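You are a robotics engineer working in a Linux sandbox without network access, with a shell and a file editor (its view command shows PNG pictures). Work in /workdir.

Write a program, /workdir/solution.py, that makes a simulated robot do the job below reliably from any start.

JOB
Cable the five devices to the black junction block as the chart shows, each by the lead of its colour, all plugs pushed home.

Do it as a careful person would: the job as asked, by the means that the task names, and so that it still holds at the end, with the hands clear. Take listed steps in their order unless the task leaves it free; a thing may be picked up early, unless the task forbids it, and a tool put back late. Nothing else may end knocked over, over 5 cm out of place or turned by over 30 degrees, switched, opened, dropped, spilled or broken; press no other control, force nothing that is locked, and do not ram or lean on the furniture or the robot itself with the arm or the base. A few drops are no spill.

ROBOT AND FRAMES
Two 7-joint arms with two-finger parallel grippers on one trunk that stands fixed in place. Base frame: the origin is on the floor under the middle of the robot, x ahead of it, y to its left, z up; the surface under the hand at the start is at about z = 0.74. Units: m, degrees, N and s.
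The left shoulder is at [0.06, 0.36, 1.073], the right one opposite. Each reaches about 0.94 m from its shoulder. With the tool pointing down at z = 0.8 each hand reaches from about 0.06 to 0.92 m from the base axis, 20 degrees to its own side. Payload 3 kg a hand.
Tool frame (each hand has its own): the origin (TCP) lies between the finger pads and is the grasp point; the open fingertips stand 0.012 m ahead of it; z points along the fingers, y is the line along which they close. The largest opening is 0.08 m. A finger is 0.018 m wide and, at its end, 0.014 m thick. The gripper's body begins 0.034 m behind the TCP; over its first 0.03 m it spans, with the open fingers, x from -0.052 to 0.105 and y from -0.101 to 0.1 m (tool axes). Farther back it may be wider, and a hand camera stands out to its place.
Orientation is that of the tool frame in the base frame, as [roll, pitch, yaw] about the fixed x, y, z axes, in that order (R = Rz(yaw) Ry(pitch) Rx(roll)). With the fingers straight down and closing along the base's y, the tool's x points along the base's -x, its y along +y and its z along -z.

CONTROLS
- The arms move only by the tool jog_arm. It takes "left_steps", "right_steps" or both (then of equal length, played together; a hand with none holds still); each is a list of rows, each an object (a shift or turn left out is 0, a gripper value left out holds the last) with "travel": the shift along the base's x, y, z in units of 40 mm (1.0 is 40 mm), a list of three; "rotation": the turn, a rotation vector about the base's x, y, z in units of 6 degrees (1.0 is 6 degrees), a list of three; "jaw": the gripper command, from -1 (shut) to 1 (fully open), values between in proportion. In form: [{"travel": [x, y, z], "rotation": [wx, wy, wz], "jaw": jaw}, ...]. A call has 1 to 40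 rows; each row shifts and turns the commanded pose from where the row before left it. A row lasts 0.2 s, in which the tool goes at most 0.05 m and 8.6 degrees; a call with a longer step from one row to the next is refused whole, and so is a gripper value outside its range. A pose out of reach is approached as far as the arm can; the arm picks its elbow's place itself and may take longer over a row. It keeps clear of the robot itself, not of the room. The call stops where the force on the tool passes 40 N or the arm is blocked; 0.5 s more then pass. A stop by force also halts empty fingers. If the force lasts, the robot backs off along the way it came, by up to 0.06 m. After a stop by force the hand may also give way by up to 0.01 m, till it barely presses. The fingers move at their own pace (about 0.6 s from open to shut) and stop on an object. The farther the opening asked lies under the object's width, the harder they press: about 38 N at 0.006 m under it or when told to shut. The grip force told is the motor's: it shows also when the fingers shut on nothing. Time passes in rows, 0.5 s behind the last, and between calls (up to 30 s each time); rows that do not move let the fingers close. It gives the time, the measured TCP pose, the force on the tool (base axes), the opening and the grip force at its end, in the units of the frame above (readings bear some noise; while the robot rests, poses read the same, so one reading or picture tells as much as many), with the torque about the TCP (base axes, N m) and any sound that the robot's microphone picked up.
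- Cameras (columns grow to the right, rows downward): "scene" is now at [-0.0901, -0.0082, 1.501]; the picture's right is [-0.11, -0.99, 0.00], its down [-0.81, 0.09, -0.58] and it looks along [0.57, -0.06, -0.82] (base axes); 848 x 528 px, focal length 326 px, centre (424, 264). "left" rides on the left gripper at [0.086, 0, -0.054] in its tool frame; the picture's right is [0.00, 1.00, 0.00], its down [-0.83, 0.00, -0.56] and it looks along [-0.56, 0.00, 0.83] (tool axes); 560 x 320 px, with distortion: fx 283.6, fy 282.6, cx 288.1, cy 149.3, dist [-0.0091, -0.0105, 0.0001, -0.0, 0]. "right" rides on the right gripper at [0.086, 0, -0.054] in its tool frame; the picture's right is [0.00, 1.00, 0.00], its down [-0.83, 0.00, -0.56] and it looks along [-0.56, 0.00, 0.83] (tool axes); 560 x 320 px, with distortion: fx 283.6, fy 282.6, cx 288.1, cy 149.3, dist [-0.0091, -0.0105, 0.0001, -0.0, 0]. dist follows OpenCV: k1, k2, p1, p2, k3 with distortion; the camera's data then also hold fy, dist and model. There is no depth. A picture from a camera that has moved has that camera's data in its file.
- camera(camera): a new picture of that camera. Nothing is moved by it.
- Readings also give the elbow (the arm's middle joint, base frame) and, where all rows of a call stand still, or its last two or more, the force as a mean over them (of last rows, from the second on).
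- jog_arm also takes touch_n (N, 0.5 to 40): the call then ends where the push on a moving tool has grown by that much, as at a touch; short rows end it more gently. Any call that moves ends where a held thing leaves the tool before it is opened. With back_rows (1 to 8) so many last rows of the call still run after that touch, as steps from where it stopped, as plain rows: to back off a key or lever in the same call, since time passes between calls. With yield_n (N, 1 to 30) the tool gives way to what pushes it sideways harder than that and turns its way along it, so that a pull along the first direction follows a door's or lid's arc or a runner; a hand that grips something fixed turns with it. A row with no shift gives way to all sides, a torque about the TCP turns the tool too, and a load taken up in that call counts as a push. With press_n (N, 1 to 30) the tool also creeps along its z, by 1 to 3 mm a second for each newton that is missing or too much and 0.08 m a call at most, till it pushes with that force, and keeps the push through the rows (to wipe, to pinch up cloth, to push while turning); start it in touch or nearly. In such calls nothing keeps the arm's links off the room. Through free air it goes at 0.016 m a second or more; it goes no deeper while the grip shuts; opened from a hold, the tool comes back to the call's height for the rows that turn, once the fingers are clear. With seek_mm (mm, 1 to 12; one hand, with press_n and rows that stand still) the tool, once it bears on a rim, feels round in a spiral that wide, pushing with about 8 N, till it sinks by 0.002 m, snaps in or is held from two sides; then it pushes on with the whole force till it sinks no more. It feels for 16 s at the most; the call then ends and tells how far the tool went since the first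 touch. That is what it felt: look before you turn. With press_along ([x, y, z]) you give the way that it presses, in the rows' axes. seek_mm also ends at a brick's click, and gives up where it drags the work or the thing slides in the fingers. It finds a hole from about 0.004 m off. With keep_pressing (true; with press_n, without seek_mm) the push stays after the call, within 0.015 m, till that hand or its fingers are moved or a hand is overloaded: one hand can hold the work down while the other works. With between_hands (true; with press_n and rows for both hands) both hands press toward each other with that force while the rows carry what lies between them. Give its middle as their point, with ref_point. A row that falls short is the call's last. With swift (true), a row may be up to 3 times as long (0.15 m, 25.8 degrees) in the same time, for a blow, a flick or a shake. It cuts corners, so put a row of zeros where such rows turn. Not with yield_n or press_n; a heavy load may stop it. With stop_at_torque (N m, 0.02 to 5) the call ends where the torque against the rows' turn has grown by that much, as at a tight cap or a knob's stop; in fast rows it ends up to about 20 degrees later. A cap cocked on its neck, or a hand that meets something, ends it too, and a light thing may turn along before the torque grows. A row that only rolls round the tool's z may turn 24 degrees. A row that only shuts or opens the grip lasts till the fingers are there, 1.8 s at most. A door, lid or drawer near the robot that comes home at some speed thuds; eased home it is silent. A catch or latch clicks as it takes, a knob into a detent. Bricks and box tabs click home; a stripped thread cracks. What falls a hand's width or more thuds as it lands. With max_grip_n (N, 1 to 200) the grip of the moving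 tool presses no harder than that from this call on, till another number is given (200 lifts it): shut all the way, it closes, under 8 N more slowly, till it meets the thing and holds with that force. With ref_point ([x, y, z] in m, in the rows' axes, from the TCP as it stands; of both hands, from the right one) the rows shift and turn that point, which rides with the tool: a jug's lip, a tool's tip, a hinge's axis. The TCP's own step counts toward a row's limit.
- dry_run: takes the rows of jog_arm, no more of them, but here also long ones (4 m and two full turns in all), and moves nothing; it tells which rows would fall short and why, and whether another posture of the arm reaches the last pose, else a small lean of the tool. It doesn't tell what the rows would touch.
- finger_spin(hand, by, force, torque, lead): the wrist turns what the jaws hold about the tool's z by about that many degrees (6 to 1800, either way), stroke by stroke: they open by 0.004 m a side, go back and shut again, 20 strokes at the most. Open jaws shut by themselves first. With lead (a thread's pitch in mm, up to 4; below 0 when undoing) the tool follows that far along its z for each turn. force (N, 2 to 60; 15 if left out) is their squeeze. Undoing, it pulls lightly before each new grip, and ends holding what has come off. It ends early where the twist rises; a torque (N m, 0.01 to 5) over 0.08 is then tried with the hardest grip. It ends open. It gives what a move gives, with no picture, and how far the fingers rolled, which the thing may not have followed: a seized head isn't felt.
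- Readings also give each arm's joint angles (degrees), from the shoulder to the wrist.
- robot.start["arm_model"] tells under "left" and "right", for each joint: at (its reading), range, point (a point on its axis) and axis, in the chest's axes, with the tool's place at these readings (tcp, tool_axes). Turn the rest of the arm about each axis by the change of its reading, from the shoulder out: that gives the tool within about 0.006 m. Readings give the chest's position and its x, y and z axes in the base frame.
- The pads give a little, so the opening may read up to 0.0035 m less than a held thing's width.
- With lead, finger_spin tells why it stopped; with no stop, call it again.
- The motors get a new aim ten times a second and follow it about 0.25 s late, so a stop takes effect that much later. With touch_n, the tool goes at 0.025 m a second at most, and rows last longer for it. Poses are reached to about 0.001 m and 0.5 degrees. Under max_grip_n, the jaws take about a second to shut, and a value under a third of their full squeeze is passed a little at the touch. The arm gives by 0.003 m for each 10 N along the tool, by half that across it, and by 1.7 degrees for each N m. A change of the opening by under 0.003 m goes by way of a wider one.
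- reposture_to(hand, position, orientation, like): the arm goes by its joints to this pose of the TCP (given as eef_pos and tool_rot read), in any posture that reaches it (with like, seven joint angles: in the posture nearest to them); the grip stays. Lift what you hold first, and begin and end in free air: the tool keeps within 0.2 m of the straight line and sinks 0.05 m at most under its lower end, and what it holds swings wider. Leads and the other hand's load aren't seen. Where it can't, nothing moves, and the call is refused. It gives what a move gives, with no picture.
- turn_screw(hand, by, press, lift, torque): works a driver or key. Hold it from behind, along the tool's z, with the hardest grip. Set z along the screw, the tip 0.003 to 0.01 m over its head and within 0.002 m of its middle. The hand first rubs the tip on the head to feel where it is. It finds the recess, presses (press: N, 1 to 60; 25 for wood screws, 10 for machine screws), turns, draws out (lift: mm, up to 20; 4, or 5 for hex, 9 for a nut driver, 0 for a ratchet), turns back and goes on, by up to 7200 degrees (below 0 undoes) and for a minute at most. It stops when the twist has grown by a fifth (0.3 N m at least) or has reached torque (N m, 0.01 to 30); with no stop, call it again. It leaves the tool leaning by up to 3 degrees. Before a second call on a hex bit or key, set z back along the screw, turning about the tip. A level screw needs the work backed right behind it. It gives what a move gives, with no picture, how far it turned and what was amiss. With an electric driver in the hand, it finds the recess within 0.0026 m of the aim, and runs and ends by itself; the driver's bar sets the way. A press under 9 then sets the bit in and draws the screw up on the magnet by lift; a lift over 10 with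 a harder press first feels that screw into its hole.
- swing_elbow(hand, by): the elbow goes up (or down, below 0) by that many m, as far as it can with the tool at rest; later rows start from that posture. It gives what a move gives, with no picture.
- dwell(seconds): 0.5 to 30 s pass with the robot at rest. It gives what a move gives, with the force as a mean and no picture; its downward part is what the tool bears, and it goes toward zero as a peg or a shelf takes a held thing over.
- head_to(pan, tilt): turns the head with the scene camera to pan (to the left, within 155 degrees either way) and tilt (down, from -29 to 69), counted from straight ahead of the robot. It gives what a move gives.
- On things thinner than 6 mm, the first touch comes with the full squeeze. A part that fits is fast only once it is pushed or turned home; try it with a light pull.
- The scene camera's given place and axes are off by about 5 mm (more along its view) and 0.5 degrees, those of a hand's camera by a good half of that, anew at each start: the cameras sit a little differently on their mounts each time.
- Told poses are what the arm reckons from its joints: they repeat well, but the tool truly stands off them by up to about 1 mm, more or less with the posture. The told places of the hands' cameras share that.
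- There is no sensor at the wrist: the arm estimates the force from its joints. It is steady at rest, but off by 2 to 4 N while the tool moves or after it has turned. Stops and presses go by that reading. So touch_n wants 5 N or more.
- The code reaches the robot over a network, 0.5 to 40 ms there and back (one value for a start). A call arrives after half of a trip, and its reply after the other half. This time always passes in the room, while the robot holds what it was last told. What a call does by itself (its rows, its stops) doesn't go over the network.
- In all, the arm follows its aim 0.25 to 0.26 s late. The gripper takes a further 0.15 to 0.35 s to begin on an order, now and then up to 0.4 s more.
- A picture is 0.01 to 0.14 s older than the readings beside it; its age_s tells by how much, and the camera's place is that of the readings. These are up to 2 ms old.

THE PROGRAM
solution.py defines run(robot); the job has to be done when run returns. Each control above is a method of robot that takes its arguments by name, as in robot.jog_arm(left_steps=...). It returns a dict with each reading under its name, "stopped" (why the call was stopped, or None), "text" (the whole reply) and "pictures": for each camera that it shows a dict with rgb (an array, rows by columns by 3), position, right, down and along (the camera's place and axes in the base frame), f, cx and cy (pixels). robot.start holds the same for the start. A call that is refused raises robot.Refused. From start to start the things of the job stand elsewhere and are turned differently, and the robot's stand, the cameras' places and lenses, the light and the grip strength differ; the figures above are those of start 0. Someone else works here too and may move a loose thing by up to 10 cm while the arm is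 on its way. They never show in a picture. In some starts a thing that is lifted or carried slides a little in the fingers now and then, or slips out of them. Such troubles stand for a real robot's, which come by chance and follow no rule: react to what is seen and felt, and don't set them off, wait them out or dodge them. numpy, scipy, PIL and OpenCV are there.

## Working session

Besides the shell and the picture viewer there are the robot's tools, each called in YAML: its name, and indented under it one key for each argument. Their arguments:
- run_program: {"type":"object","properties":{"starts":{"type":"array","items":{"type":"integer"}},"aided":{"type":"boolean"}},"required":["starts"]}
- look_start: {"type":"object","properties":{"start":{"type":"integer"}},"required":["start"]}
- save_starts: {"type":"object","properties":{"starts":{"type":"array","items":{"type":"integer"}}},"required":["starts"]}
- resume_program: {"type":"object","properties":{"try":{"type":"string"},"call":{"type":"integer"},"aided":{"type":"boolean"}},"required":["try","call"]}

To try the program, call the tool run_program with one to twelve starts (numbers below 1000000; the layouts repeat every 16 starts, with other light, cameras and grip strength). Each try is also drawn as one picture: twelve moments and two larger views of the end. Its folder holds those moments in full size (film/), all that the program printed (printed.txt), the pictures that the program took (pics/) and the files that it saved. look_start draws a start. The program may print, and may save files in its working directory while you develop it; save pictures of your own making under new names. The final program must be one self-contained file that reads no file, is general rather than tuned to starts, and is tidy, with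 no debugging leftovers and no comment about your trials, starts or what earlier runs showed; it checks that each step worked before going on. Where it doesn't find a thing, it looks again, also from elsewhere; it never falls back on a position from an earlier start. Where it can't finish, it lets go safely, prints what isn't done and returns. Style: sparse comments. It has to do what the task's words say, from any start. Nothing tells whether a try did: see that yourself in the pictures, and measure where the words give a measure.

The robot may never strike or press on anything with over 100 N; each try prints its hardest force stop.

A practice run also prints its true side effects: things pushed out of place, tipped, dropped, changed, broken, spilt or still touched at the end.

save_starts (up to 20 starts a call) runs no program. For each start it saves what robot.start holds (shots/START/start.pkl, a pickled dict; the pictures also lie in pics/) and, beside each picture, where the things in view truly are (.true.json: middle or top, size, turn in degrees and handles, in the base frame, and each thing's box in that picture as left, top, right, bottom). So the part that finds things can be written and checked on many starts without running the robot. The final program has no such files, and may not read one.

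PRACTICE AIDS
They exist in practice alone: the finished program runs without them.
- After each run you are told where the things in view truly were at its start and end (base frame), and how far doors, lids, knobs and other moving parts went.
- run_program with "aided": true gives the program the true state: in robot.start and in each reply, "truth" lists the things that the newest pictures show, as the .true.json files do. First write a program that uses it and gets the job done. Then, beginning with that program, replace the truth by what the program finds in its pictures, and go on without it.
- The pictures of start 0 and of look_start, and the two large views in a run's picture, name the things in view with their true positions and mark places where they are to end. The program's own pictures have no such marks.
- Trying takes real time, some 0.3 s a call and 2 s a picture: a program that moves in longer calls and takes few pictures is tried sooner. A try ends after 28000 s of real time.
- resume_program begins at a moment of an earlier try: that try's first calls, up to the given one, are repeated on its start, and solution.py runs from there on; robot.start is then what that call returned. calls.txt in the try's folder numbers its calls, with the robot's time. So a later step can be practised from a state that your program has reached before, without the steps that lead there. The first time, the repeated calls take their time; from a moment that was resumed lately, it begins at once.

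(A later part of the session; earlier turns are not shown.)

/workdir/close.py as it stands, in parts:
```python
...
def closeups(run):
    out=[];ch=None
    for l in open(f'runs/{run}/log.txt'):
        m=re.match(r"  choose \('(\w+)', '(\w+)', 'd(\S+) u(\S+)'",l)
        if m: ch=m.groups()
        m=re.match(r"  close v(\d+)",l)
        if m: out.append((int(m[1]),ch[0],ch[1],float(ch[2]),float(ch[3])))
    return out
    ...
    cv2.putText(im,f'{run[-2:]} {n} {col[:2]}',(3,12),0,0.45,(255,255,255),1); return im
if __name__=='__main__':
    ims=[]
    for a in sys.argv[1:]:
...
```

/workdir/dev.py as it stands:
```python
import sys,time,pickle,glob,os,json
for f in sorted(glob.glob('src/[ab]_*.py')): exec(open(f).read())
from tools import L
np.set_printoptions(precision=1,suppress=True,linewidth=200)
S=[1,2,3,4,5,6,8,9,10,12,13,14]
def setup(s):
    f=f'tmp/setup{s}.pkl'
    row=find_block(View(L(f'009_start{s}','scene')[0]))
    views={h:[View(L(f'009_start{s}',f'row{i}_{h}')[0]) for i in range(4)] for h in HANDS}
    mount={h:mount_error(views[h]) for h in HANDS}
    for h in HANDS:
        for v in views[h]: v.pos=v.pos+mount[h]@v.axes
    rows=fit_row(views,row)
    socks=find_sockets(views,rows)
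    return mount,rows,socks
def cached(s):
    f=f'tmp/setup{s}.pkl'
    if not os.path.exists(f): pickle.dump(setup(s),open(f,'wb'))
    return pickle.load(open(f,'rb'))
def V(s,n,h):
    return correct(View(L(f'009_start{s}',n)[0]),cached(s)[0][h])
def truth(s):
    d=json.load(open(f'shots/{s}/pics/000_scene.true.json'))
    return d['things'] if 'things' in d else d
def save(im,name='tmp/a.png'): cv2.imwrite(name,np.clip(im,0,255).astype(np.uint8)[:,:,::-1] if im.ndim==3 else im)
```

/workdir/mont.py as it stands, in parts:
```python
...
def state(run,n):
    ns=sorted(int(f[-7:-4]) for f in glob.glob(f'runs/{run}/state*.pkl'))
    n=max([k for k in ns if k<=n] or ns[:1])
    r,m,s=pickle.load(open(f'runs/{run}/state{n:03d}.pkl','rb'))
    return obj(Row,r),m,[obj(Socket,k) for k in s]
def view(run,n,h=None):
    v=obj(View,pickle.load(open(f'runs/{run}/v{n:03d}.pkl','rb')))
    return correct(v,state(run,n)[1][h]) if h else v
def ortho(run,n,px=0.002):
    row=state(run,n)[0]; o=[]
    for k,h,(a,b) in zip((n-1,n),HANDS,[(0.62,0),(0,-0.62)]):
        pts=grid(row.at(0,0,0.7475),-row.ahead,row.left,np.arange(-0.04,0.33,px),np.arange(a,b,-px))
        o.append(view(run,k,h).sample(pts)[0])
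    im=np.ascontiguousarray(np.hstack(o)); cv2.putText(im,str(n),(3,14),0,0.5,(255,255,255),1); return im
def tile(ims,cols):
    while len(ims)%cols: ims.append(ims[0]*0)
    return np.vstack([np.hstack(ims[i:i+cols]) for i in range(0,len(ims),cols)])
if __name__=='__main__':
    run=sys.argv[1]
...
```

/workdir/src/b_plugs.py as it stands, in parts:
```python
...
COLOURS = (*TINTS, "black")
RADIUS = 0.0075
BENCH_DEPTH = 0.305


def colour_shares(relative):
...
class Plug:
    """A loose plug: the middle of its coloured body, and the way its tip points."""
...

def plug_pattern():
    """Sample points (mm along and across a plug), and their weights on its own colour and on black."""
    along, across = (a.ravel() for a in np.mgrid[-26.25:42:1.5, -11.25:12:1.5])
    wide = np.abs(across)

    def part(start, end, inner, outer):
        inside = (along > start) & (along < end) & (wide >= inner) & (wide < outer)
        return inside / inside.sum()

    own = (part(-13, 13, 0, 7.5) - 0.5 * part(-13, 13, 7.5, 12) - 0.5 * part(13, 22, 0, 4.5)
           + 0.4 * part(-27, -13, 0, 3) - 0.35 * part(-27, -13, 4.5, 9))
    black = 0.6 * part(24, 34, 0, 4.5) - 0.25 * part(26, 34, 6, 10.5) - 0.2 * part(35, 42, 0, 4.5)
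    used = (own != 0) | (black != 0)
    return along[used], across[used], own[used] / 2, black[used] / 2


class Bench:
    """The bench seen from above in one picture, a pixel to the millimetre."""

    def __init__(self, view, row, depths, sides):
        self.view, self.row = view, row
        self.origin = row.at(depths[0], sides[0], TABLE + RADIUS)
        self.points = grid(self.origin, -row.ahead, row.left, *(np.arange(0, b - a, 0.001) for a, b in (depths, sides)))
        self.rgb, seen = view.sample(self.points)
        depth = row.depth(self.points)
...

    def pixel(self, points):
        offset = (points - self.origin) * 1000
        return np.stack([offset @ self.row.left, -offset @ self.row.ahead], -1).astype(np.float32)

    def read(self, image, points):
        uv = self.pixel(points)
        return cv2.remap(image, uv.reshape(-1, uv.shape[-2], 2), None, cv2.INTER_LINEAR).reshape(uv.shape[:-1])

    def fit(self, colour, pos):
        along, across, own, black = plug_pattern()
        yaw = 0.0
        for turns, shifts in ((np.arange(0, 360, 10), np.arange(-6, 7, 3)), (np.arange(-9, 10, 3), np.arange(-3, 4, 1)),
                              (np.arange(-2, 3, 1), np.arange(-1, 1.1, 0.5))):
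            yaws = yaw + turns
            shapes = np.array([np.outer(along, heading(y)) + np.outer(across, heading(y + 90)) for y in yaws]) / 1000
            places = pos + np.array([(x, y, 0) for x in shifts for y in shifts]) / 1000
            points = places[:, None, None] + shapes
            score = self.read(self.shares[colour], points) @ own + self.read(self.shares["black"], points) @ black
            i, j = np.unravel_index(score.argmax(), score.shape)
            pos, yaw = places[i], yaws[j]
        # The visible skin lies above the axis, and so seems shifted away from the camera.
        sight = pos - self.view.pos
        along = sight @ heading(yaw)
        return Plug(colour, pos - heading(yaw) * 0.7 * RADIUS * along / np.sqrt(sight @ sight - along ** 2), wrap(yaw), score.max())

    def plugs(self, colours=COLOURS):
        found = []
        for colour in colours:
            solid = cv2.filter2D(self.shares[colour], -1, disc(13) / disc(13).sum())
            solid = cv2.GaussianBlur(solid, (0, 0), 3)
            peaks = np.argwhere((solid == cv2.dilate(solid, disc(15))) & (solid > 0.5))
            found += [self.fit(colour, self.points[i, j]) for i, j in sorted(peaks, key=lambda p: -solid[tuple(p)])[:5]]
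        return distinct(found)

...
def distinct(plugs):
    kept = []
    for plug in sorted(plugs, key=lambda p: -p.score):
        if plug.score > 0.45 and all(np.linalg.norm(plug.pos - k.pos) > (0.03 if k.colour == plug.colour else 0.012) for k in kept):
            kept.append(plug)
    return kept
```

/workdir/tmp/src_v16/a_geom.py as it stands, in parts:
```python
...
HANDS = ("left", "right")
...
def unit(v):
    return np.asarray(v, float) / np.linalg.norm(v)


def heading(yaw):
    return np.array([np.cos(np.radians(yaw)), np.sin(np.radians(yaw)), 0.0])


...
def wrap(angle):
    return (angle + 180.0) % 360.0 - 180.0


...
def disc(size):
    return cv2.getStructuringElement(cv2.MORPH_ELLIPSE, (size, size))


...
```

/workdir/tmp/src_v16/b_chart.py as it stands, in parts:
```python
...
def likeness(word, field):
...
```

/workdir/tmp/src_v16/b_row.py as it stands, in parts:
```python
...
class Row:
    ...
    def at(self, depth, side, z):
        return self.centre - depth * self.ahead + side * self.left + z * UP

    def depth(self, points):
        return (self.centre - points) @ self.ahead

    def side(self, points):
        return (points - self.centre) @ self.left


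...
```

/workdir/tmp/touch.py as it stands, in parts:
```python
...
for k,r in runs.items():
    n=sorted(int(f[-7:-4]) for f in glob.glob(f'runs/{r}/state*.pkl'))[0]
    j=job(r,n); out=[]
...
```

```bash
cd /workdir; cat > last.py <<'E'
exec(open('mont.py').read().split("if __name__")[0])
ims=[]
for d in sorted(glob.glob('runs/%s_*'%sys.argv[1])):
    r=d[5:]; n=sorted(int(f[-7:-4]) for f in glob.glob(f'runs/{r}/state*.pkl'))[-1]
    im=ortho(r,n,0.0018)[:150,100:-60].copy(); cv2.putText(im,r[9:],(3,140),0,0.6,(255,0,0),2); ims.append(im)
save(tile(ims,3))
E
python last.py 017; ./lg.sh $(cd runs; ls -d 017_*) | cut -c1-260 | grep -v -E '^v[0-9]+ (\[cf[0-9]+\])?[lr] [a-z]+\([-0-9,]+\)>[-0-9]+ \([-a-z0-9,.]+\) [fse]\.[0-9]+ (OK|put) $'
```

```text
== 017_start1

v18 N or(15,-226)>42 None put |tugged orange 0.042 
v32 l gr(267,-40)>-49 (final,-91,20,0.0) f.85 OK |move [left] {} SHORT None None [(([0.484, 0.126, 0.892]), ([ 30., 23., 4., 113., 163., -33., -132.]))] 
v38 r pu(185,-349)>-193 (final,-90,20,0.3) f.85 |take False w 0.0171 z0.7595 
v41 r pu(182,-349)>-193 (side,-88,4,1.3) s.85 |FORCE jog_arm {max_grip_n: 200} stopped in row 1 (right hand): the force on the tool passed 244.4 |move [right] {max_grip_n: 200} SHORT None stopped in row 1 (right hand): the force on the tool passed its limit at
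v44 r pu(178,-348)>-193 (final,-82,20,1.1) f.59 |take False w 0.0158 z0.7591 
v53 r pu(154,-347)>-193 (final,-81,20,1.32) f.77 |take False w 0.0166 z0.7598 
v68 |check_row v74 []
== 017_start12

v18 r or(43,-280)>43 (ends,12,26,2.3) e.86 |take False w 0.0 z0.7589 
v21 r or(22,-288)>43 (ends,3,26,3.57) e.74 |move [right] {step: 0.03} SHORT None stopped in row 2 (right hand): the held thing left the tool; the commanded pose is now t |put False d0.029 u-0.296 z0.7753 
v24 N or(27,-295)>43 None put |tugged orange 0.043 
v59 r bl(178,-492)>-414 (final,-83,20,0.0) f.71 OK |from [-20. -0.1 0.6] 
     ~ [-10.4 -0.3 -1.5] F[-0. 0. -1.] w0.0138 None ): the force on the tool changed by as much as was asked; the commanded p 
     ~ [-15.6 0.1 0.8] F[ 1. -1. -2.] w0.0138 None 
     ~ [0.6 2. 1.1] F[-1. 1. -2.] w0.0138 snap ): it sank and bears again, or is held from two sides; the commanded pose is n 
v62 |check_row v68 []
== 017_start14

v24 r or(84,-414)>46 (ends,1,12,1.62) e.85 put |move [right] {} SHORT None None [(([ 0.376, -0.377, 0.847]), ([-157., 7., 163., 174., 46., 2., -39.]))] 
v45 r pu(172,-310)>-190 (final,-126,20,0.3) f.79 OK |from [-20.2 0. 0.1] 
     ~ [-9.4 0.6 -0.2] F[-1. -2. 0.] w0.0137 None ): the force on the tool changed by as much as was asked; the commanded pos 
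     ~ [-15.3 -0.2 0.1] F[ 0. -1. 2.] w0.0137 None 
     ~ [1. 0.7 0.9] F[-4. -0. 1.] w0.0137 snap ): it sank and bears again, or is held from two sides; the commanded pose is n 
v63 |check_row v69 []
== 017_start15

v21 l ye(20,-14)>7 (ends,-1,26,2.26) e.67 |move [left] {step: 0.03} SHORT None stopped in row 3 (left hand): the held thing left the tool; the commanded pose is now the |put False d0.029 u-0.003 z0.7777 
v24 l ye(20,-8)>7 (ends,-4,30,3.37) e.66 |move [left] {step: 0.03} SHORT None stopped in row 3 (left hand): the held thing left the tool; the commanded pose is now the |put False d0.129 u-0.017 z0.7706 
v27 N ye(23,-3)>7 None put |tugged yellow 0.007 
v29 l or(137,45)>53 (final,-89,20,0.0) f.85 OK |move [left] {} SHORT None None [(([0.477, 0.159, 0.901]), ([ 22., 20., 9., 117., 164., -33., -136.]))] 
v44 l gr(289,-31)>-39 (final,-96,20,0.0) f.86 OK |move [left] {} SHORT None None [(([0.505, 0.026, 0.86 ]), ([ 49., 36., -6., 98., 163., -33., -123.]))] 
v59 [cf1]r bl(213,-494)>-404 (final,-88,20,0.0) f.79 OK |move [right] {} SHORT None None [(([ 0.482, -0.345, 0.879]), ([-122., -28., 109., 137., -117., -32., 119.]))] 
v65 |check_row v71 []
== 017_start3

v15 l pu(40,116)>92 (ends,-10,26,1.79) e.81 |move [left] {step: 0.03} SHORT None stopped in row 6 (left hand): the held thing left the tool; the commanded pose is now the |put False d0.143 u0.141 z0.7723 
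v18 r ye(33,-350)>-303 (ends,7,26,2.28) e.77 |move [right] {step: 0.03} SHORT None stopped in row 3 (right hand): the held thing left the tool; the commanded pose is now t |put False d0.049 u-0.360 z0.7797 
v21 r ye(35,-369)>-303 (ends,10,26,2.85) e.78 |take False w 0.0 z0.7589 
v27 r ye(30,-392)>-303 (ends,16,26,3.17) e.75 put |move [right] {} SHORT None None [(([ 0.374, -0.34 , 0.956]), ([ -50., -16., 34., 153., -138., -33., 118.]))] 
v39 l or(31,334)>300 (final,5,20,0.38) f.61 OK |from [-18.3 -0.8 0.7] 
     ~ [-6.6 0.6 0.3] F[-2. -0. -1.] w0.0140 None : the force on the tool changed by as much as was asked; the commanded pose 
     ~ [-14.6 -0.5 -0. ] F[ 1. -1. -1.] w0.0140 None 
     ~ [ 3.5 -0.3 -1.8] F[ 0. -1. -1.] w0.0140 snap : it sank and bears again, or is held from two sides; the commanded pose  
v48 l gr(229,-32)>-47 (final,-86,20,0.0) f.85 OK |move [left] {} SHORT None None [(([0.474, 0.132, 0.896]), ([ 30., 22., 5., 115., 164., -33., -133.]))] 
v54 r pu(146,-363)>-192 (final,-91,20,0.3) f.8 OK |from [-18.7 0.5 -0.3] 
     ~ [-12.8 0.2 -1.3] F[-1. 1. 0.] w0.0136 None ): the force on the tool changed by as much as was asked; the commanded pos 
     ~ [-14.8 0.1 0.6] F[ 1. 1. -1.] w0.0136 None 
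     ~ [-2.7 1.1 1. ] F[-1. 1. -1.] w0.0136 snap ): it sank and bears again, or is held from two sides; the commanded pose is 
v57 r ye(163,-409)>-303 (final,-102,20,0.0) f.82 OK |from [-19. 0.9 0.8] 
     ~ [-12.9 0.7 -0.2] F[ 1. -1. -0.] w0.0140 None ): the force on the tool changed by as much as was asked; the commanded p 
     ~ [-15. 0.1 0.7] F[ 0. -0. 0.] w0.0140 None 
     ~ [-2.5 1.5 0.6] F[-1. 0. 2.] w0.0140 snap ): it sank and bears again, or is held from two sides; the commanded pose is  
v60 r bl(118,-506)>-415 (final,-89,20,0.0) f.78 OK |from [-19.1 0.5 1. ] 
     ~ [-14.8 0.1 0.3] F[-0. -1. 0.] w0.0140 None ): the force on the tool changed by as much as was asked; the commanded pos 
     ~ [-14.8 0.1 0.3] F[-1. -1. -0.] w0.0140 None 
     ~ [-4.7 3.5 1.8] F[-2. 0. -1.] w0.0140 snap ): it sank and bears again, or is held from two sides; the commanded pose is 
v63 |check_row v69 []
== 017_start6

v18 l pu(25,98)>90 (ends,-5,26,2.78) e.77 |take False w 0.0 z0.7591 
v21 N pu(12,111)>90 None put |tugged purple 0.090 
v29 r ye(135,-11)>-2 (final,82,20,0.3) f.75 |take False w 0.0168 z0.7592 
v44 r gr(159,-252)>-48 (final,-68,20,0.3) f.84 |take False w 0.0175 z0.7595 
v50 r gr(164,-252)>-48 (final,-78,20,1.12) s.84 |take False w 0.018 z0.7539 
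v53 r gr(168,-252)>-48 (final,-77,20,1.12) f.84 |take False w 0.0163 z0.7561 
v59 r gr(197,-228)>-48 (final,-79,20,1.26) f.84 |take False w 0.0161 z0.7595 
v68 r ye(110,-470)>-301 (side,-85,4,1.0) f.85 OK |from [-18.8 -0.4 0.9] 
     ~ [-7.4 -0.7 0.2] F[-2. 1. -1.] w0.0139 None ): the force on the tool changed by as much as was asked; the commanded pos 
     ~ [-14.3 1. 0.3] F[ 1. 1. -1.] w0.0139 None 
     ~ [ 2.6 -0.3 -1. ] F[-0. 1. -1.] w0.0139 snap ): it sank and bears again, or is held from two sides; the commanded pose  
v74 |check_row v80 []
== 017_start8

v15 r ye(26,-211)>-307 (ends,-1,26,1.76) e.77 put |move [right] {} SHORT None None [(([ 0.411, -0.516, 0.914]), ([ 4., 10., -40., 135., -148., -33., 119.]))] 
v21 r bl(37,-293)>-417 (ends,9,26,1.79) e.58 |move [right] {max_grip_n: 12} SHORT None stopped in row 1 (right hand): the held thing left the tool; the commanded pose is n |take False w 0.0 z0.7592 
v24 r bl(22,-287)>-417 (ends,2,26,3.07) e.55 |take False w 0.0 z0.7595 
v27 N bl(11,-279)>-417 None put |tugged black -0.417 
v29 r bl(33,-178)>-417 (final,-12,20,0.68) CLOSE-NONE 
v32 r bl(33,-178)>-417 (final,-11,20,1.08) CLOSE-NONE 
v35 r bl(32,-178)>-417 (side,0,24,2.15) CLOSE-NONE 
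v38 r bl(33,-178)>-417 (final,-11,20,1.48) CLOSE-NONE 
v41 r bl(33,-178)>-417 (final,-10,20,1.88) CLOSE-NONE 
v44 r bl(32,-178)>-417 (side,0,24,2.55) CLOSE-NONE 
v47 r bl(32,-178)>-417 (side,0,24,2.95) CLOSE-NONE 
v50 r bl(33,-178)>-417 (final,-11,20,2.28) CLOSE-NONE 
v53 r bl(33,-178)>-417 (final,-11,20,2.68) CLOSE-NONE 
v56 r bl(32,-178)>-417 (side,0,24,3.35) CLOSE-NONE 
v59 r bl(32,-178)>-417 (side,0,24,3.75) CLOSE-NONE 
v62 r bl(33,-178)>-417 (final,-12,20,3.08) CLOSE-NONE 
v65 r bl(33,-178)>-417 (final,-12,20,3.48) CLOSE-NONE 
v68 l bl(159,243)>-100 (final,68,20,0.3) CLOSE-NONE 
v71 r bl(33,-177)>-417 (final,-11,20,3.88) CLOSE-NONE 
v74 l bl(159,243)>-100 (final,68,20,0.7) CLOSE-NONE 
v86 r ye(162,-31)>-9 (final,81,20,0.3) f.68 OK |move [right] {} SHORT None None [(([ 0.478, -0.11 , 0.89 ]), ([ 35., 24., 2., 112., 164., -33., -130.]))] 
v89 l pu(278,63)>83 (final,100,20,0.3) f.84 |push False [-7.1 4.5 1. ] w 0.0137 None None [-78. -57. 122. 126. 83. 28. -15.] |from [-19.4 -0.2 -0.4] 
     ~ [-13.3 -1. -2. ] F[-0. 2. -0.] w0.0130 None : the force on the tool changed by as much as was asked; the commanded pos 
     ~ [-14.2 0.7 1.4] F[ 1. 0. -2.] w0.0132 None 
     ~ [-8.7 -2.5 -5.6] F[ 1. 1. -1.] w0.0134 None : it sank and bears again, or is held from two sides; the commanded pose i 
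     ~ [-14.6 0.5 0.3] F[ 0. -0. -0.] w0.0134 None 
     ~ [-7.1 4.5 1. ] F[-8. -7. -5.] w0.0137 None |move [left] {step: 0.03} SHORT None None put 
v92 l pu(175,92)>83 (final,69,20,0.32) f.76 OK |from [-18.8 -0.5 -0.2] 
     ~ [-12.4 -1.1 -0.6] F[-2. 1. 2.] w0.0137 None : the force on the tool changed by as much as was asked; the commanded pos 
     ~ [-14.4 0.3 0.3] F[-0. 1. 1.] w0.0137 None 
     ~ [-2.2 1.1 -0.6] F[-2. 1. 1.] w0.0137 snap : it sank and bears again, or is held from two sides; the commanded pose is  
v110 r bl(125,-260)>-417 (ends,42,20,2.8) CLOSE-NONE 
v116 r bl(134,-231)>-417 (final,-45,20,2.16) f.72 OK |move [right] {} SHORT None None [(([ 0.475, -0.433, 0.89 ]), ([-143., -23., 119., 133., -131., -32., 119.]))] 
v119 |check_row v125 []
== 017_start9

v36 r gr(219,-258)>-46 (final,-89,20,0.3) f.8 |take False w 0.0174 z0.7591 
v42 r gr(217,-258)>-46 (final,-90,20,1.1) f.81 |take False w 0.0174 z0.7592 
v63 |check_row v69 []
```

View /workdir/tmp/a.png

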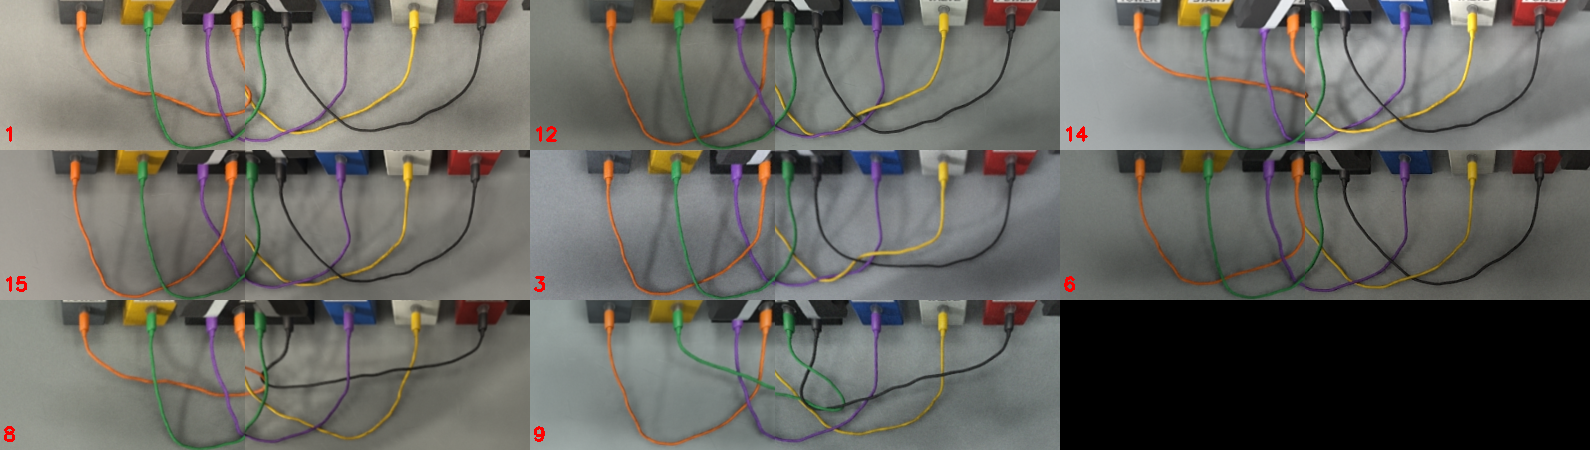

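```bash
cd /workdir; cat > tmp/blk.py <<'E'
exec(open('close.py').read().split("if __name__=='__main__':\n    ims")[0])
ims=[]
for run,ns in (('017_start8',(22,25,30,69,111,117)),('015_start8',(13,19,24,27,30)),('017_start1',(13,))):
    cs=[c for c in closeups(run) if c[2]=='black' and (c[0] in ns)]
    for n,h,col,d,u in cs:
        row=state(run,n)[0]
        b=Bench(view(run,n,h),row,(d-0.08,d+0.08),(u-0.08,u+0.08)); ps=[p for p in b.plugs(['black'])]
        print(run,n,[(round(1000*row.depth(p.pos)),round(1000*row.side(p.pos)),round(p.yaw),round(float(p.score),2)) for p in ps],d,u)
        im=np.vstack([b.rgb[20:140,:160][:,::-1],np.repeat(255*b.shares['black'][20:140,:160,None][:,::-1],3,2)])
        ims.append(cv2.resize(np.ascontiguousarray(im),None,fx=1.7,fy=1.7))
save(tile(ims,6))
E
python tmp/blk.py
```

```text
017_start8 22 [(36, -294, -79, 0.58), (49, -246, 112, 0.54)] 0.037 -0.293
017_start8 25 [(24, -288, -78, 0.55), (38, -239, -69, 0.52), (13, -321, 112, 0.47)] 0.022 -0.287
017_start8 30 [] 0.033 -0.178
017_start8 69 [(157, 244, 69, 0.53)] 0.159 0.243
017_start8 111 [(135, -256, -58, 0.62)] 0.125 -0.26
017_start8 117 [(132, -231, -43, 0.72)] 0.134 -0.231
015_start8 13 [(41, -291, -86, 0.5)] 0.037 -0.291
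015_start8 19 [(32, -289, -79, 0.57), (70, -243, 6, 0.52)] 0.028 -0.287
015_start8 24 [(174, 250, 64, 0.54)] 0.178 0.25
015_start8 27 [(174, 250, 64, 0.55)] 0.178 0.25
015_start8 30 [(46, -167, -25, 0.68)] 0.048 -0.166
017_start1 13 [(211, -206, -95, 0.78)] 0.209 -0.205
```

View /workdir/tmp/a.png

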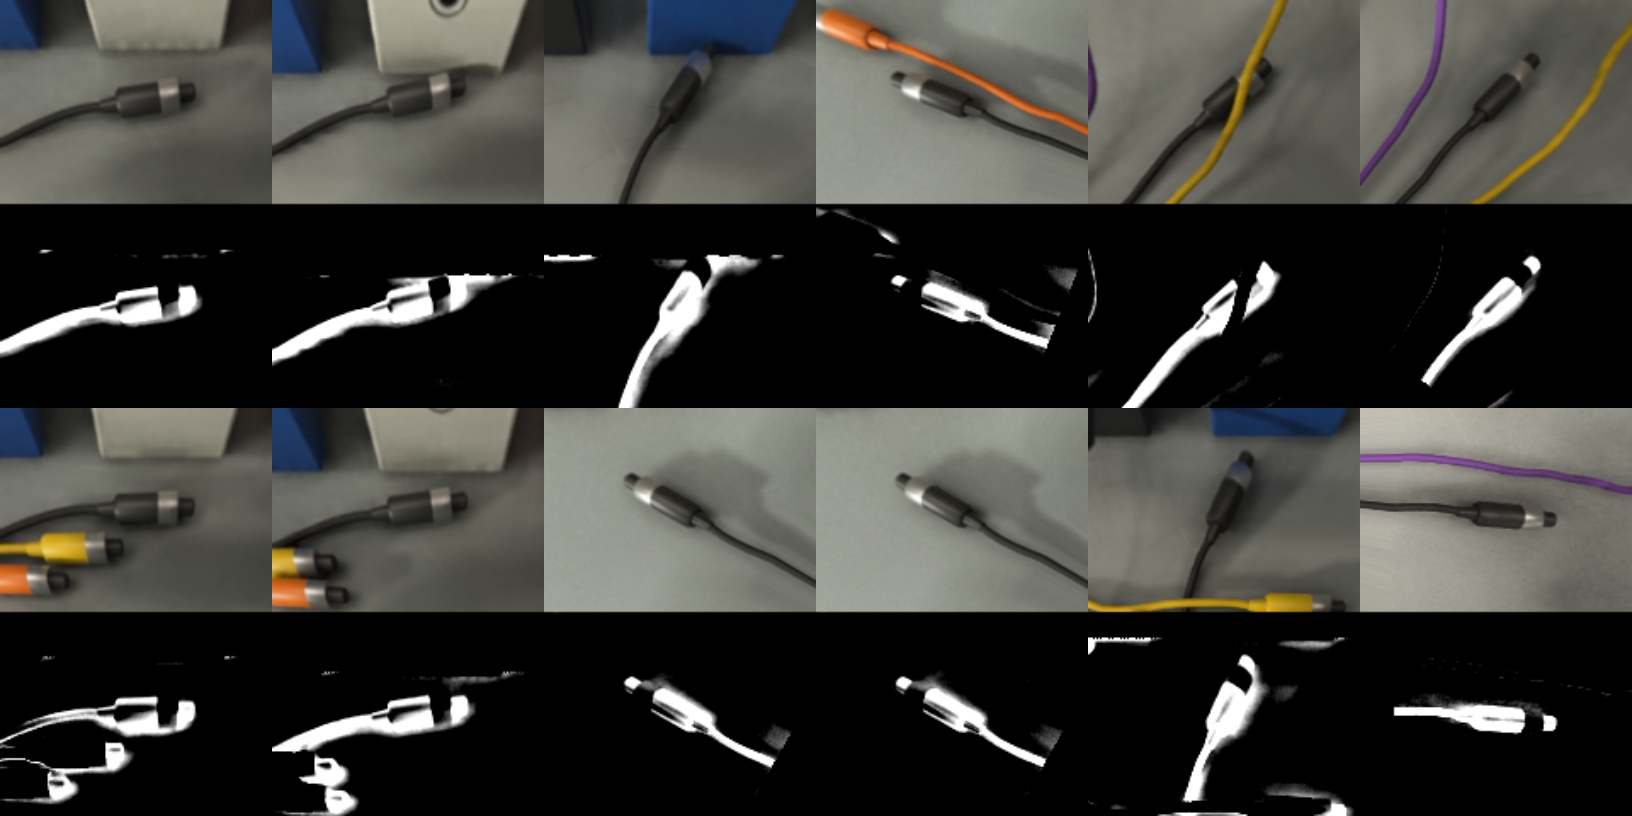

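```bash
cd /workdir; ls shots; python - <<'E'
import json
d=json.load(open('shots/1/pics/000_scene.true.json'))
t=d['things'] if 'things' in d else d
print(json.dumps(t[:3])[:900])
E
ls runs/017_start1 | grep -v -E '^(v|state)[0-9]+' ; ls runs/017_start1/pics | head -5; du -sh runs; df -h . | tail -1
```

```text
0
1
10
11
12
13
14
15
2
3
4
5
6
7
8
9
[{"name": "orange lead", "centre": [0.493, 0.146, 0.747], "corners": [[0.535, -0.096, 0.747], [0.535, -0.096, 0.747], [0.462, 0.39, 0.747], [0.462, 0.39, 0.747]], "top_z": 0.752, "box": [298, 242, 480, 260]}, {"name": "orange plug", "centre": [0.46, 0.416, 0.747], "size": [0.015, 0.015, 0.056], "yaw": 5.0, "tilt": 90, "foot_top_z": [0.737, 0.758], "box": [276, 252, 298, 258]}, {"name": "orange plug", "centre": [0.536, -0.122, 0.747], "size": [0.015, 0.015, 0.056], "yaw": 3.0, "tilt": 90, "foot_top_z": [0.737, 0.758], "box": [480, 242, 500, 248]}]
calls.txt
film
film.png
log.txt
pics
printed.txt
solution.py
000_left.json
000_left.png
000_right.json
000_right.png
000_scene.json
2.9G	runs
/dev/vda        252G  4.3G   77G   6% /
```

save_starts:
  starts: [0,1,2,3,4,5,6,7,8,9,10,11,12,13,14,15]

```text
shots/0: start.pkl, pics/000_scene.true.json, pics/000_right.true.json, pics/000_left.true.json
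shots/1: start.pkl, pics/000_scene.true.json, pics/000_right.true.json, pics/000_left.true.json
shots/2: start.pkl, pics/000_scene.true.json, pics/000_right.true.json, pics/000_left.true.json
shots/3: start.pkl, pics/000_scene.true.json, pics/000_right.true.json, pics/000_left.true.json
shots/4: start.pkl, pics/000_scene.true.json, pics/000_right.true.json, pics/000_left.true.json
shots/5: start.pkl, pics/000_scene.true.json, pics/000_right.true.json, pics/000_left.true.json
shots/6: start.pkl, pics/000_scene.true.json, pics/000_right.true.json, pics/000_left.true.json
shots/7: start.pkl, pics/000_scene.true.json, pics/000_right.true.json, pics/000_left.true.json
shots/8: start.pkl, pics/000_scene.true.json, pics/000_right.true.json, pics/000_left.true.json
shots/9: start.pkl, pics/000_scene.true.json, pics/000_right.true.json, pics/000_left.true.json
shots/10: start.pkl, pics/000_scene.true.json, pics/000_right.true.json, pics/000_left.true.json
shots/11: start.pkl, pics/000_scene.true.json, pics/000_right.true.json, pics/000_left.true.json
shots/12: start.pkl, pics/000_scene.true.json, pics/000_right.true.json, pics/000_left.true.json
shots/13: start.pkl, pics/000_scene.true.json, pics/000_right.true.json, pics/000_left.true.json
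shots/14: start.pkl, pics/000_scene.true.json, pics/000_right.true.json, pics/000_left.true.json
shots/15: start.pkl, pics/000_scene.true.json, pics/000_right.true.json, pics/000_left.true.json
```

```bash
cd /workdir; cat > fitset.py <<'E'
exec(open('close.py').read().split("if __name__=='__main__':\n    ims")[0])
def true_plugs(run):
    s=int(run.split('start')[1]); out=[]
    if not os.path.exists(f'shots/{s}'): return out
    for t in truth(s):
        if t['name'].endswith('plug'): out.append((t['name'].split()[0],np.array(t['centre']),t['yaw']))
    return out
def runs(pre=('013','015','016','017')): return [d[5:] for p in pre for d in sorted(glob.glob(f'runs/{p}_*'))]
def err(p,T):
    c=[t for t in T if t[0]==p.colour]
    if not c: return None
    t=min(c,key=lambda t:np.linalg.norm(t[1]-p.pos)); d=(p.pos-t[1])*1000
    return np.array([d@p.way,d@p.left*np.sign(p.left[0]),(p.yaw-t[2]+90)%180-90,p.score])
def evaluate(colours=COLOURS,verbose=True):
    E=collections.defaultdict(list); S=collections.defaultdict(list)
    for run in runs():
        T=true_plugs(run); row=state(run,0)[0]
        n=sorted(int(f[-7:-4]) for f in glob.glob(f'runs/{run}/state*.pkl'))[0]
        ps=distinct([p for k,h,s in zip((n-1,n),HANDS,((-0.09,0.63),(-0.68,0.09))) for p in Bench(view(run,k,h),row,(0,0.31),s).plugs()])
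        for c in colours:
            same=[p for p in ps if p.colour==c]
            for p in same[:2]: E['survey',c].append(err(p,T))
            S['false',c]+=[p.score for p in same[2:3]]
        done=set()
        for n,h,col,d,u in closeups(run):
            if col in colours:
                b=Bench(view(run,n,h),row,(d-0.08,d+0.08),(u-0.08,u+0.08)); at=row.at(d,u,0.7475)
                ps=[p for p in b.plugs([col]) if np.linalg.norm(p.pos-at)<0.025]
                S['close',col].append(ps[0].score if ps else 0)
                if ps and col not in done and np.abs(err(ps[0],T)-[6,0,0,0])[:2].max()<7 and min(np.linalg.norm(t[1]-at) for t in T if t[0]==col)<0.012: E['close',col].append(err(ps[0],T))
            done.add(col)
    for k,e in sorted(E.items()):
        e=np.array([x for x in e if x is not None]); m=np.median(e,0)
        print(k,len(e),'median',m[:3],'mad',np.median(np.abs(e-m),0)[:3],'max',np.abs(e-m).max(0)[:3],'score %.2f min %.2f'%(m[3],e[:,3].min()))
    for k,s in sorted(S.items()): print(k,len(s),' '.join('%.2f'%x for x in (sorted(s)[:14] if k[0]=='close' else sorted(s)[::-1][:10])))
if __name__=='__main__': evaluate()
E
time python fitset.py
```

```text
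('close', 'green') 1 median [ -0.   -3.4 -90. ] mad [0. 0. 0.] max [0. 0. 0.] score 0.85 min 0.85
('close', 'orange') 2 median [ 6.6  1.6 -7.5] mad [ 3.5  1.8 79.5] max [ 3.5  1.8 79.5] score 0.84 min 0.82
('close', 'purple') 1 median [ 5.3 -0.9 78. ] mad [0. 0. 0.] max [0. 0. 0.] score 0.87 min 0.87
('close', 'yellow') 1 median [  9.2  -1.  -78. ] mad [0. 0. 0.] max [0. 0. 0.] score 0.85 min 0.85
('survey', 'black') 52 median [ -6.2  -0.9 -90. ] mad [1.  0.8 0. ] max [  3.3   3.2 179. ] score 0.87 min 0.67
('survey', 'green') 52 median [ -6.2  -1.1 -90. ] mad [0.8 1.  0. ] max [  3.4   4.  179. ] score 0.85 min 0.79
('survey', 'orange') 52 median [ -6.3  -1.3 -90. ] mad [0.9 1.  0. ] max [  3.4   5.  179. ] score 0.85 min 0.80
('survey', 'purple') 52 median [ -6.6  -1.  -90. ] mad [1. 1. 0.] max [  4.1   6.5 179. ] score 0.86 min 0.77
('survey', 'yellow') 52 median [ -6.1  -0.8 -89. ] mad [1.4 1.  1. ] max [  3.5   4.8 178. ] score 0.85 min 0.71
('close', 'black') 97 0.00 0.00 0.00 0.00 0.00 0.00 0.00 0.45 0.46 0.47 0.47 0.48 0.48 0.48
('close', 'green') 84 0.65 0.67 0.70 0.71 0.74 0.74 0.74 0.75 0.76 0.76 0.76 0.77 0.77 0.77
('close', 'orange') 96 0.61 0.61 0.67 0.71 0.71 0.74 0.74 0.75 0.76 0.78 0.78 0.78 0.79 0.79
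('close', 'purple') 89 0.53 0.57 0.59 0.65 0.75 0.76 0.76 0.77 0.77 0.78 0.78 0.78 0.78 0.78
('close', 'yellow') 114 0.00 0.62 0.64 0.66 0.66 0.68 0.72 0.73 0.74 0.75 0.75 0.76 0.76 0.76
('false', 'black') 10 0.51 0.50 0.49 0.49 0.48 0.48 0.48 0.47 0.46 0.45
('false', 'green') 0 
('false', 'orange') 5 0.55 0.52 0.46 0.45 0.45
('false', 'purple') 1 0.54
('false', 'yellow') 3 0.54 0.53 0.47
real	1m1.970s
user	0m49.398s
sys	0m13.006s
```

```bash
cd /workdir; sed -i 's/(p.yaw-t\[2\]+90)%180-90/(p.yaw-t[2])%180-90/; s/err(ps\[0\],T)-\[6,0,0,0\]/err(ps[0],T)-[-6,0,0,0]/' fitset.py; python fitset.py | head -10; cp src/b_plugs.py tmp/b_plugs_old.py
python - <<'E'
s=open('src/b_plugs.py').read()
a=s.index('def plug_pattern():'); b=s.index('class Bench:')
s=s[:a]+'''def on_skin(along, across):
    """Points in mm along and across a plug, with how far its skin bulges toward the viewer there."""
    radius = np.select([along < -22, along < -13, along < 24], [2.5, 4.0, 7.5], 4.8)
    return np.column_stack([along, across, np.sqrt(np.maximum(radius ** 2 - across ** 2, 0))]) / 1000


def plug_pattern():
    """Sample points on and around a plug, and their weights on its own colour and on black."""
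    along, across = (a.ravel() for a in np.mgrid[-26.25:42:1.5, -11.25:12:1.5])
    wide = np.abs(across)

    def part(start, end, inner, outer):
        inside = (along > start) & (along < end) & (wide >= inner) & (wide < outer)
        return inside / inside.sum()

    own = (part(-13, 13, 0, 7.5) - 0.5 * part(-13, 13, 7.5, 12) - 0.5 * part(13, 22, 0, 4.5)
           + 0.4 * part(-27, -13, 0, 3) - 0.35 * part(-27, -13, 4.5, 9))
    black = 0.6 * part(24, 34, 0, 4.5) - 0.25 * part(26, 34, 6, 10.5) - 0.2 * part(35, 42, 0, 4.5)
    used = (own != 0) | (black != 0)
    return on_skin(along[used], across[used]), own[used] / 2, black[used] / 2


def plug_edges():
    """Pairs of points astride the edges of a black plug: those on the dark side, and those on the light side."""
    lengthwise = [(a, s * r, 0, s) for s in (1, -1) for r, span in ((7.5, range(-11, 12, 2)), (4.8, (28, 30, 32)), (2.7, (-28, -25))) for a in span]
    crosswise = [(a, c, way, 0) for a, way, span in ((13, 1, range(-5, 6)), (24, -1, range(-3, 4)), (34, 1, (-2, 0, 2)), (-13, -1, (-6, 6))) for c in span]
    edges = np.array(lengthwise + crosswise, float)
    steps = np.pad(edges[:, 2:], ((0, 0), (0, 1))) * 0.0014
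    return on_skin(*edges[:, :2].T) - steps, on_skin(*edges[:, :2].T) + steps


'''+s[b:]
a=s.index('    def fit(self'); b=s.index('    def plugs(')
s=s[:a]+'''    def likeness(self, colour, places, yaws):
        """How much the picture looks like a plug, for each place and heading."""
        sight = unit(places.mean(0) - self.view.pos)
        ways = np.array([heading(yaw) for yaw in yaws])
        across = np.cross(ways, sight) / np.linalg.norm(np.cross(ways, sight), axis=1, keepdims=True)
        frames = np.stack([ways, across, np.cross(ways, across)], 1)
        frames -= frames[..., 2:] * sight / sight[2]
        read = lambda image, shape: self.read(image, places[:, None, None] + shape @ frames)
        shape, own, black = plug_pattern()
        score = read(self.shares[colour], shape) @ own + read(self.shares["black"], shape) @ black
        if colour != "black":
            return score
        # Its gloss and its shadow blur the black plug's patch, but not its edges.
        dark, light = (read(self.light, side) for side in plug_edges())
        return 0.4 * score + 0.6 * np.clip((light - dark) / EDGE, -1, 1).mean(-1)

    def fit(self, colour, pos):
        yaw = 0.0
        for turns, shifts in ((np.arange(0, 360, 10), np.arange(-6, 7, 2)), (np.arange(-9, 10, 3), np.arange(-3, 4, 1)),
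                              (np.arange(-2, 3, 1), np.arange(-1, 1.1, 0.5))):
            places = pos + np.array([(x, y, 0) for x in shifts for y in shifts]) / 1000
            score = self.likeness(colour, places, yaw + turns)
            i, j = np.unravel_index(score.argmax(), score.shape)
            pos, yaw = places[i], yaw + turns[j]
        return Plug(colour, pos, wrap(yaw), score.max())

'''+s[b:]
s=s.replace("BENCH_DEPTH = 0.305\n","BENCH_DEPTH = 0.305\nEDGE = 0.25\n")
s=s.replace('''
    def pixel(self, points):''','''        self.light = np.log(self.rgb.mean(2) + 10)

    def pixel(self, points):''')
s=s.replace("solid = cv2.filter2D(self.shares[colour], -1, disc(13) / disc(13).sum())","solid = cv2.filter2D(cv2.morphologyEx(self.shares[colour], cv2.MORPH_CLOSE, disc(5)), -1, disc(13) / disc(13).sum())")
open('src/b_plugs.py','w').write(s)
E
time python fitset.py
```

```text
('close', 'black') 17 median [-4.9 -0.3  0. ] mad [0.9 0.6 1. ] max [ 3.3  2.  10. ] score 0.76 min 0.58
('close', 'green') 25 median [-5.7 -0.5  0. ] mad [0.6 0.7 0. ] max [ 5.7  3.8 11. ] score 0.83 min 0.77
('close', 'orange') 12 median [-5.6 -0.6  0. ] mad [0.8 0.5 0. ] max [1.8 2.3 1. ] score 0.83 min 0.78
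('close', 'purple') 16 median [-5.4 -0.5  0. ] mad [0.7 0.7 0. ] max [3.1 4.8 9. ] score 0.82 min 0.77
('close', 'yellow') 23 median [-5.4 -0.5  0. ] mad [0.9 0.6 1. ] max [3.  4.4 8. ] score 0.83 min 0.77
('survey', 'black') 52 median [-6.2 -0.9  0. ] mad [1.  0.8 0. ] max [3.3 3.2 1. ] score 0.87 min 0.67
('survey', 'green') 52 median [-6.2 -1.1  0. ] mad [0.8 1.  0. ] max [3.4 4.  2. ] score 0.85 min 0.79
('survey', 'orange') 52 median [-6.3 -1.3  0. ] mad [0.9 1.  0. ] max [3.4 5.  2. ] score 0.85 min 0.80
('survey', 'purple') 52 median [-6.6 -1.   0. ] mad [1. 1. 0.] max [4.1 6.5 2. ] score 0.86 min 0.77
('survey', 'yellow') 52 median [-6.1 -0.8  0. ] mad [1.4 1.  1. ] max [3.5 4.8 2. ] score 0.85 min 0.71
('close', 'black') 18 median [-5.  -0.5  0. ] mad [0.9 0.6 1. ] max [ 3.7  2.9 11. ] score 0.88 min 0.66
('close', 'green') 25 median [-6.1 -0.5  0. ] mad [0.9 0.7 1. ] max [ 5.2  3.8 11. ] score 0.85 min 0.76
('close', 'orange') 12 median [-5.6 -0.4  0. ] mad [0.7 0.8 0.5] max [2.1 2.  1. ] score 0.88 min 0.83
('close', 'purple') 16 median [-5.7 -0.3  0. ] mad [0.5 0.6 1. ] max [2.3 4.8 9. ] score 0.88 min 0.79
('close', 'yellow') 23 median [-5.3 -0.3  0. ] mad [0.7 0.9 1. ] max [3.1 4.1 8. ] score 0.90 min 0.82
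('survey', 'black') 52 median [-6.2 -0.9  0. ] mad [1.  0.8 0. ] max [3.1 3.2 1. ] score 0.95 min 0.88
('survey', 'green') 52 median [-6.6 -1.1  0. ] mad [0.7 1.1 0. ] max [2.7 4.  1. ] score 0.85 min 0.78
('survey', 'orange') 52 median [-6.3 -1.2  0. ] mad [0.8 1.  0. ] max [3.8 5.3 2. ] score 0.89 min 0.85
('survey', 'purple') 52 median [-6.9 -1.   0. ] mad [1.2 0.9 0. ] max [4.1 6.9 2. ] score 0.86 min 0.78
('survey', 'yellow') 52 median [-6.2 -0.8  0. ] mad [1.1 0.9 1. ] max [3.3 5.  2. ] score 0.88 min 0.75
('close', 'black') 97 0.49 0.58 0.62 0.63 0.66 0.74 0.74 0.74 0.74 0.74 0.74 0.74 0.74 0.74
('close', 'green') 84 0.67 0.67 0.70 0.73 0.74 0.74 0.75 0.76 0.77 0.77 0.77 0.77 0.77 0.78
('close', 'orange') 96 0.67 0.67 0.68 0.73 0.75 0.77 0.79 0.79 0.80 0.81 0.81 0.82 0.82 0.82
('close', 'purple') 89 0.50 0.58 0.59 0.64 0.74 0.75 0.77 0.78 0.79 0.79 0.79 0.79 0.79 0.80
('close', 'yellow') 114 0.00 0.64 0.67 0.69 0.72 0.77 0.77 0.77 0.77 0.78 0.78 0.78 0.78 0.79
('false', 'black') 14 0.58 0.58 0.58 0.54 0.51 0.51 0.50 0.50 0.49 0.49
('false', 'green') 0 
('false', 'orange') 2 0.51 0.50
('false', 'purple') 1 0.52
('false', 'yellow') 2 0.56 0.54
real	1m43.664s
user	1m35.143s
sys	0m16.476s
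```

```bash
cd /workdir; cat > tmp/blk2.py <<'E'
exec(open('fitset.py').read().split("if __name__=='__main__': evaluate")[0])
out=[]
for run in runs():
    row=state(run,0)[0]; last=None
    for n,h,col,d,u in closeups(run):
        if col=='black' and (last is None or abs(d-last[0])+abs(u-last[1])>0.004):
            last=d,u
            b=Bench(view(run,n,h),row,(d-0.08,d+0.08),(u-0.08,u+0.08)); at=row.at(d,u,0.7475)
            ps=b.plugs([col]); me=[p for p in ps if np.linalg.norm(p.pos-at)<0.025]
            im=cv2.resize(np.ascontiguousarray(b.rgb[:160,:160]),None,fx=2,fy=2)*1.3
            for p in ps:
                pts=[p.pos+a*p.way+c*p.left for a,c in ((-.013,-.0085),(.024,-.0085),(.034,-.005),(.034,.005),(.024,.0085),(-.013,.0085))]
                cv2.polylines(im,[np.round(b.pixel(np.array(pts))*2+0.5).astype(np.int32)],True,(255,0,0) if p in me[:1] else (0,255,255),1)
            im=np.ascontiguousarray(im[50:270,50:270][:,::-1]); cv2.putText(im,f'{run[:3]}/{run[9:]} {n} '+' '.join('%.2f'%p.score for p in ps),(3,12),0,0.4,(255,255,255),1)
            out.append((me[0].score if me else 0,im))
out.sort(key=lambda x:x[0]); save(tile([i for _,i in out[:21]],7))
E
python tmp/blk2.py
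```

```text
(no output)
```

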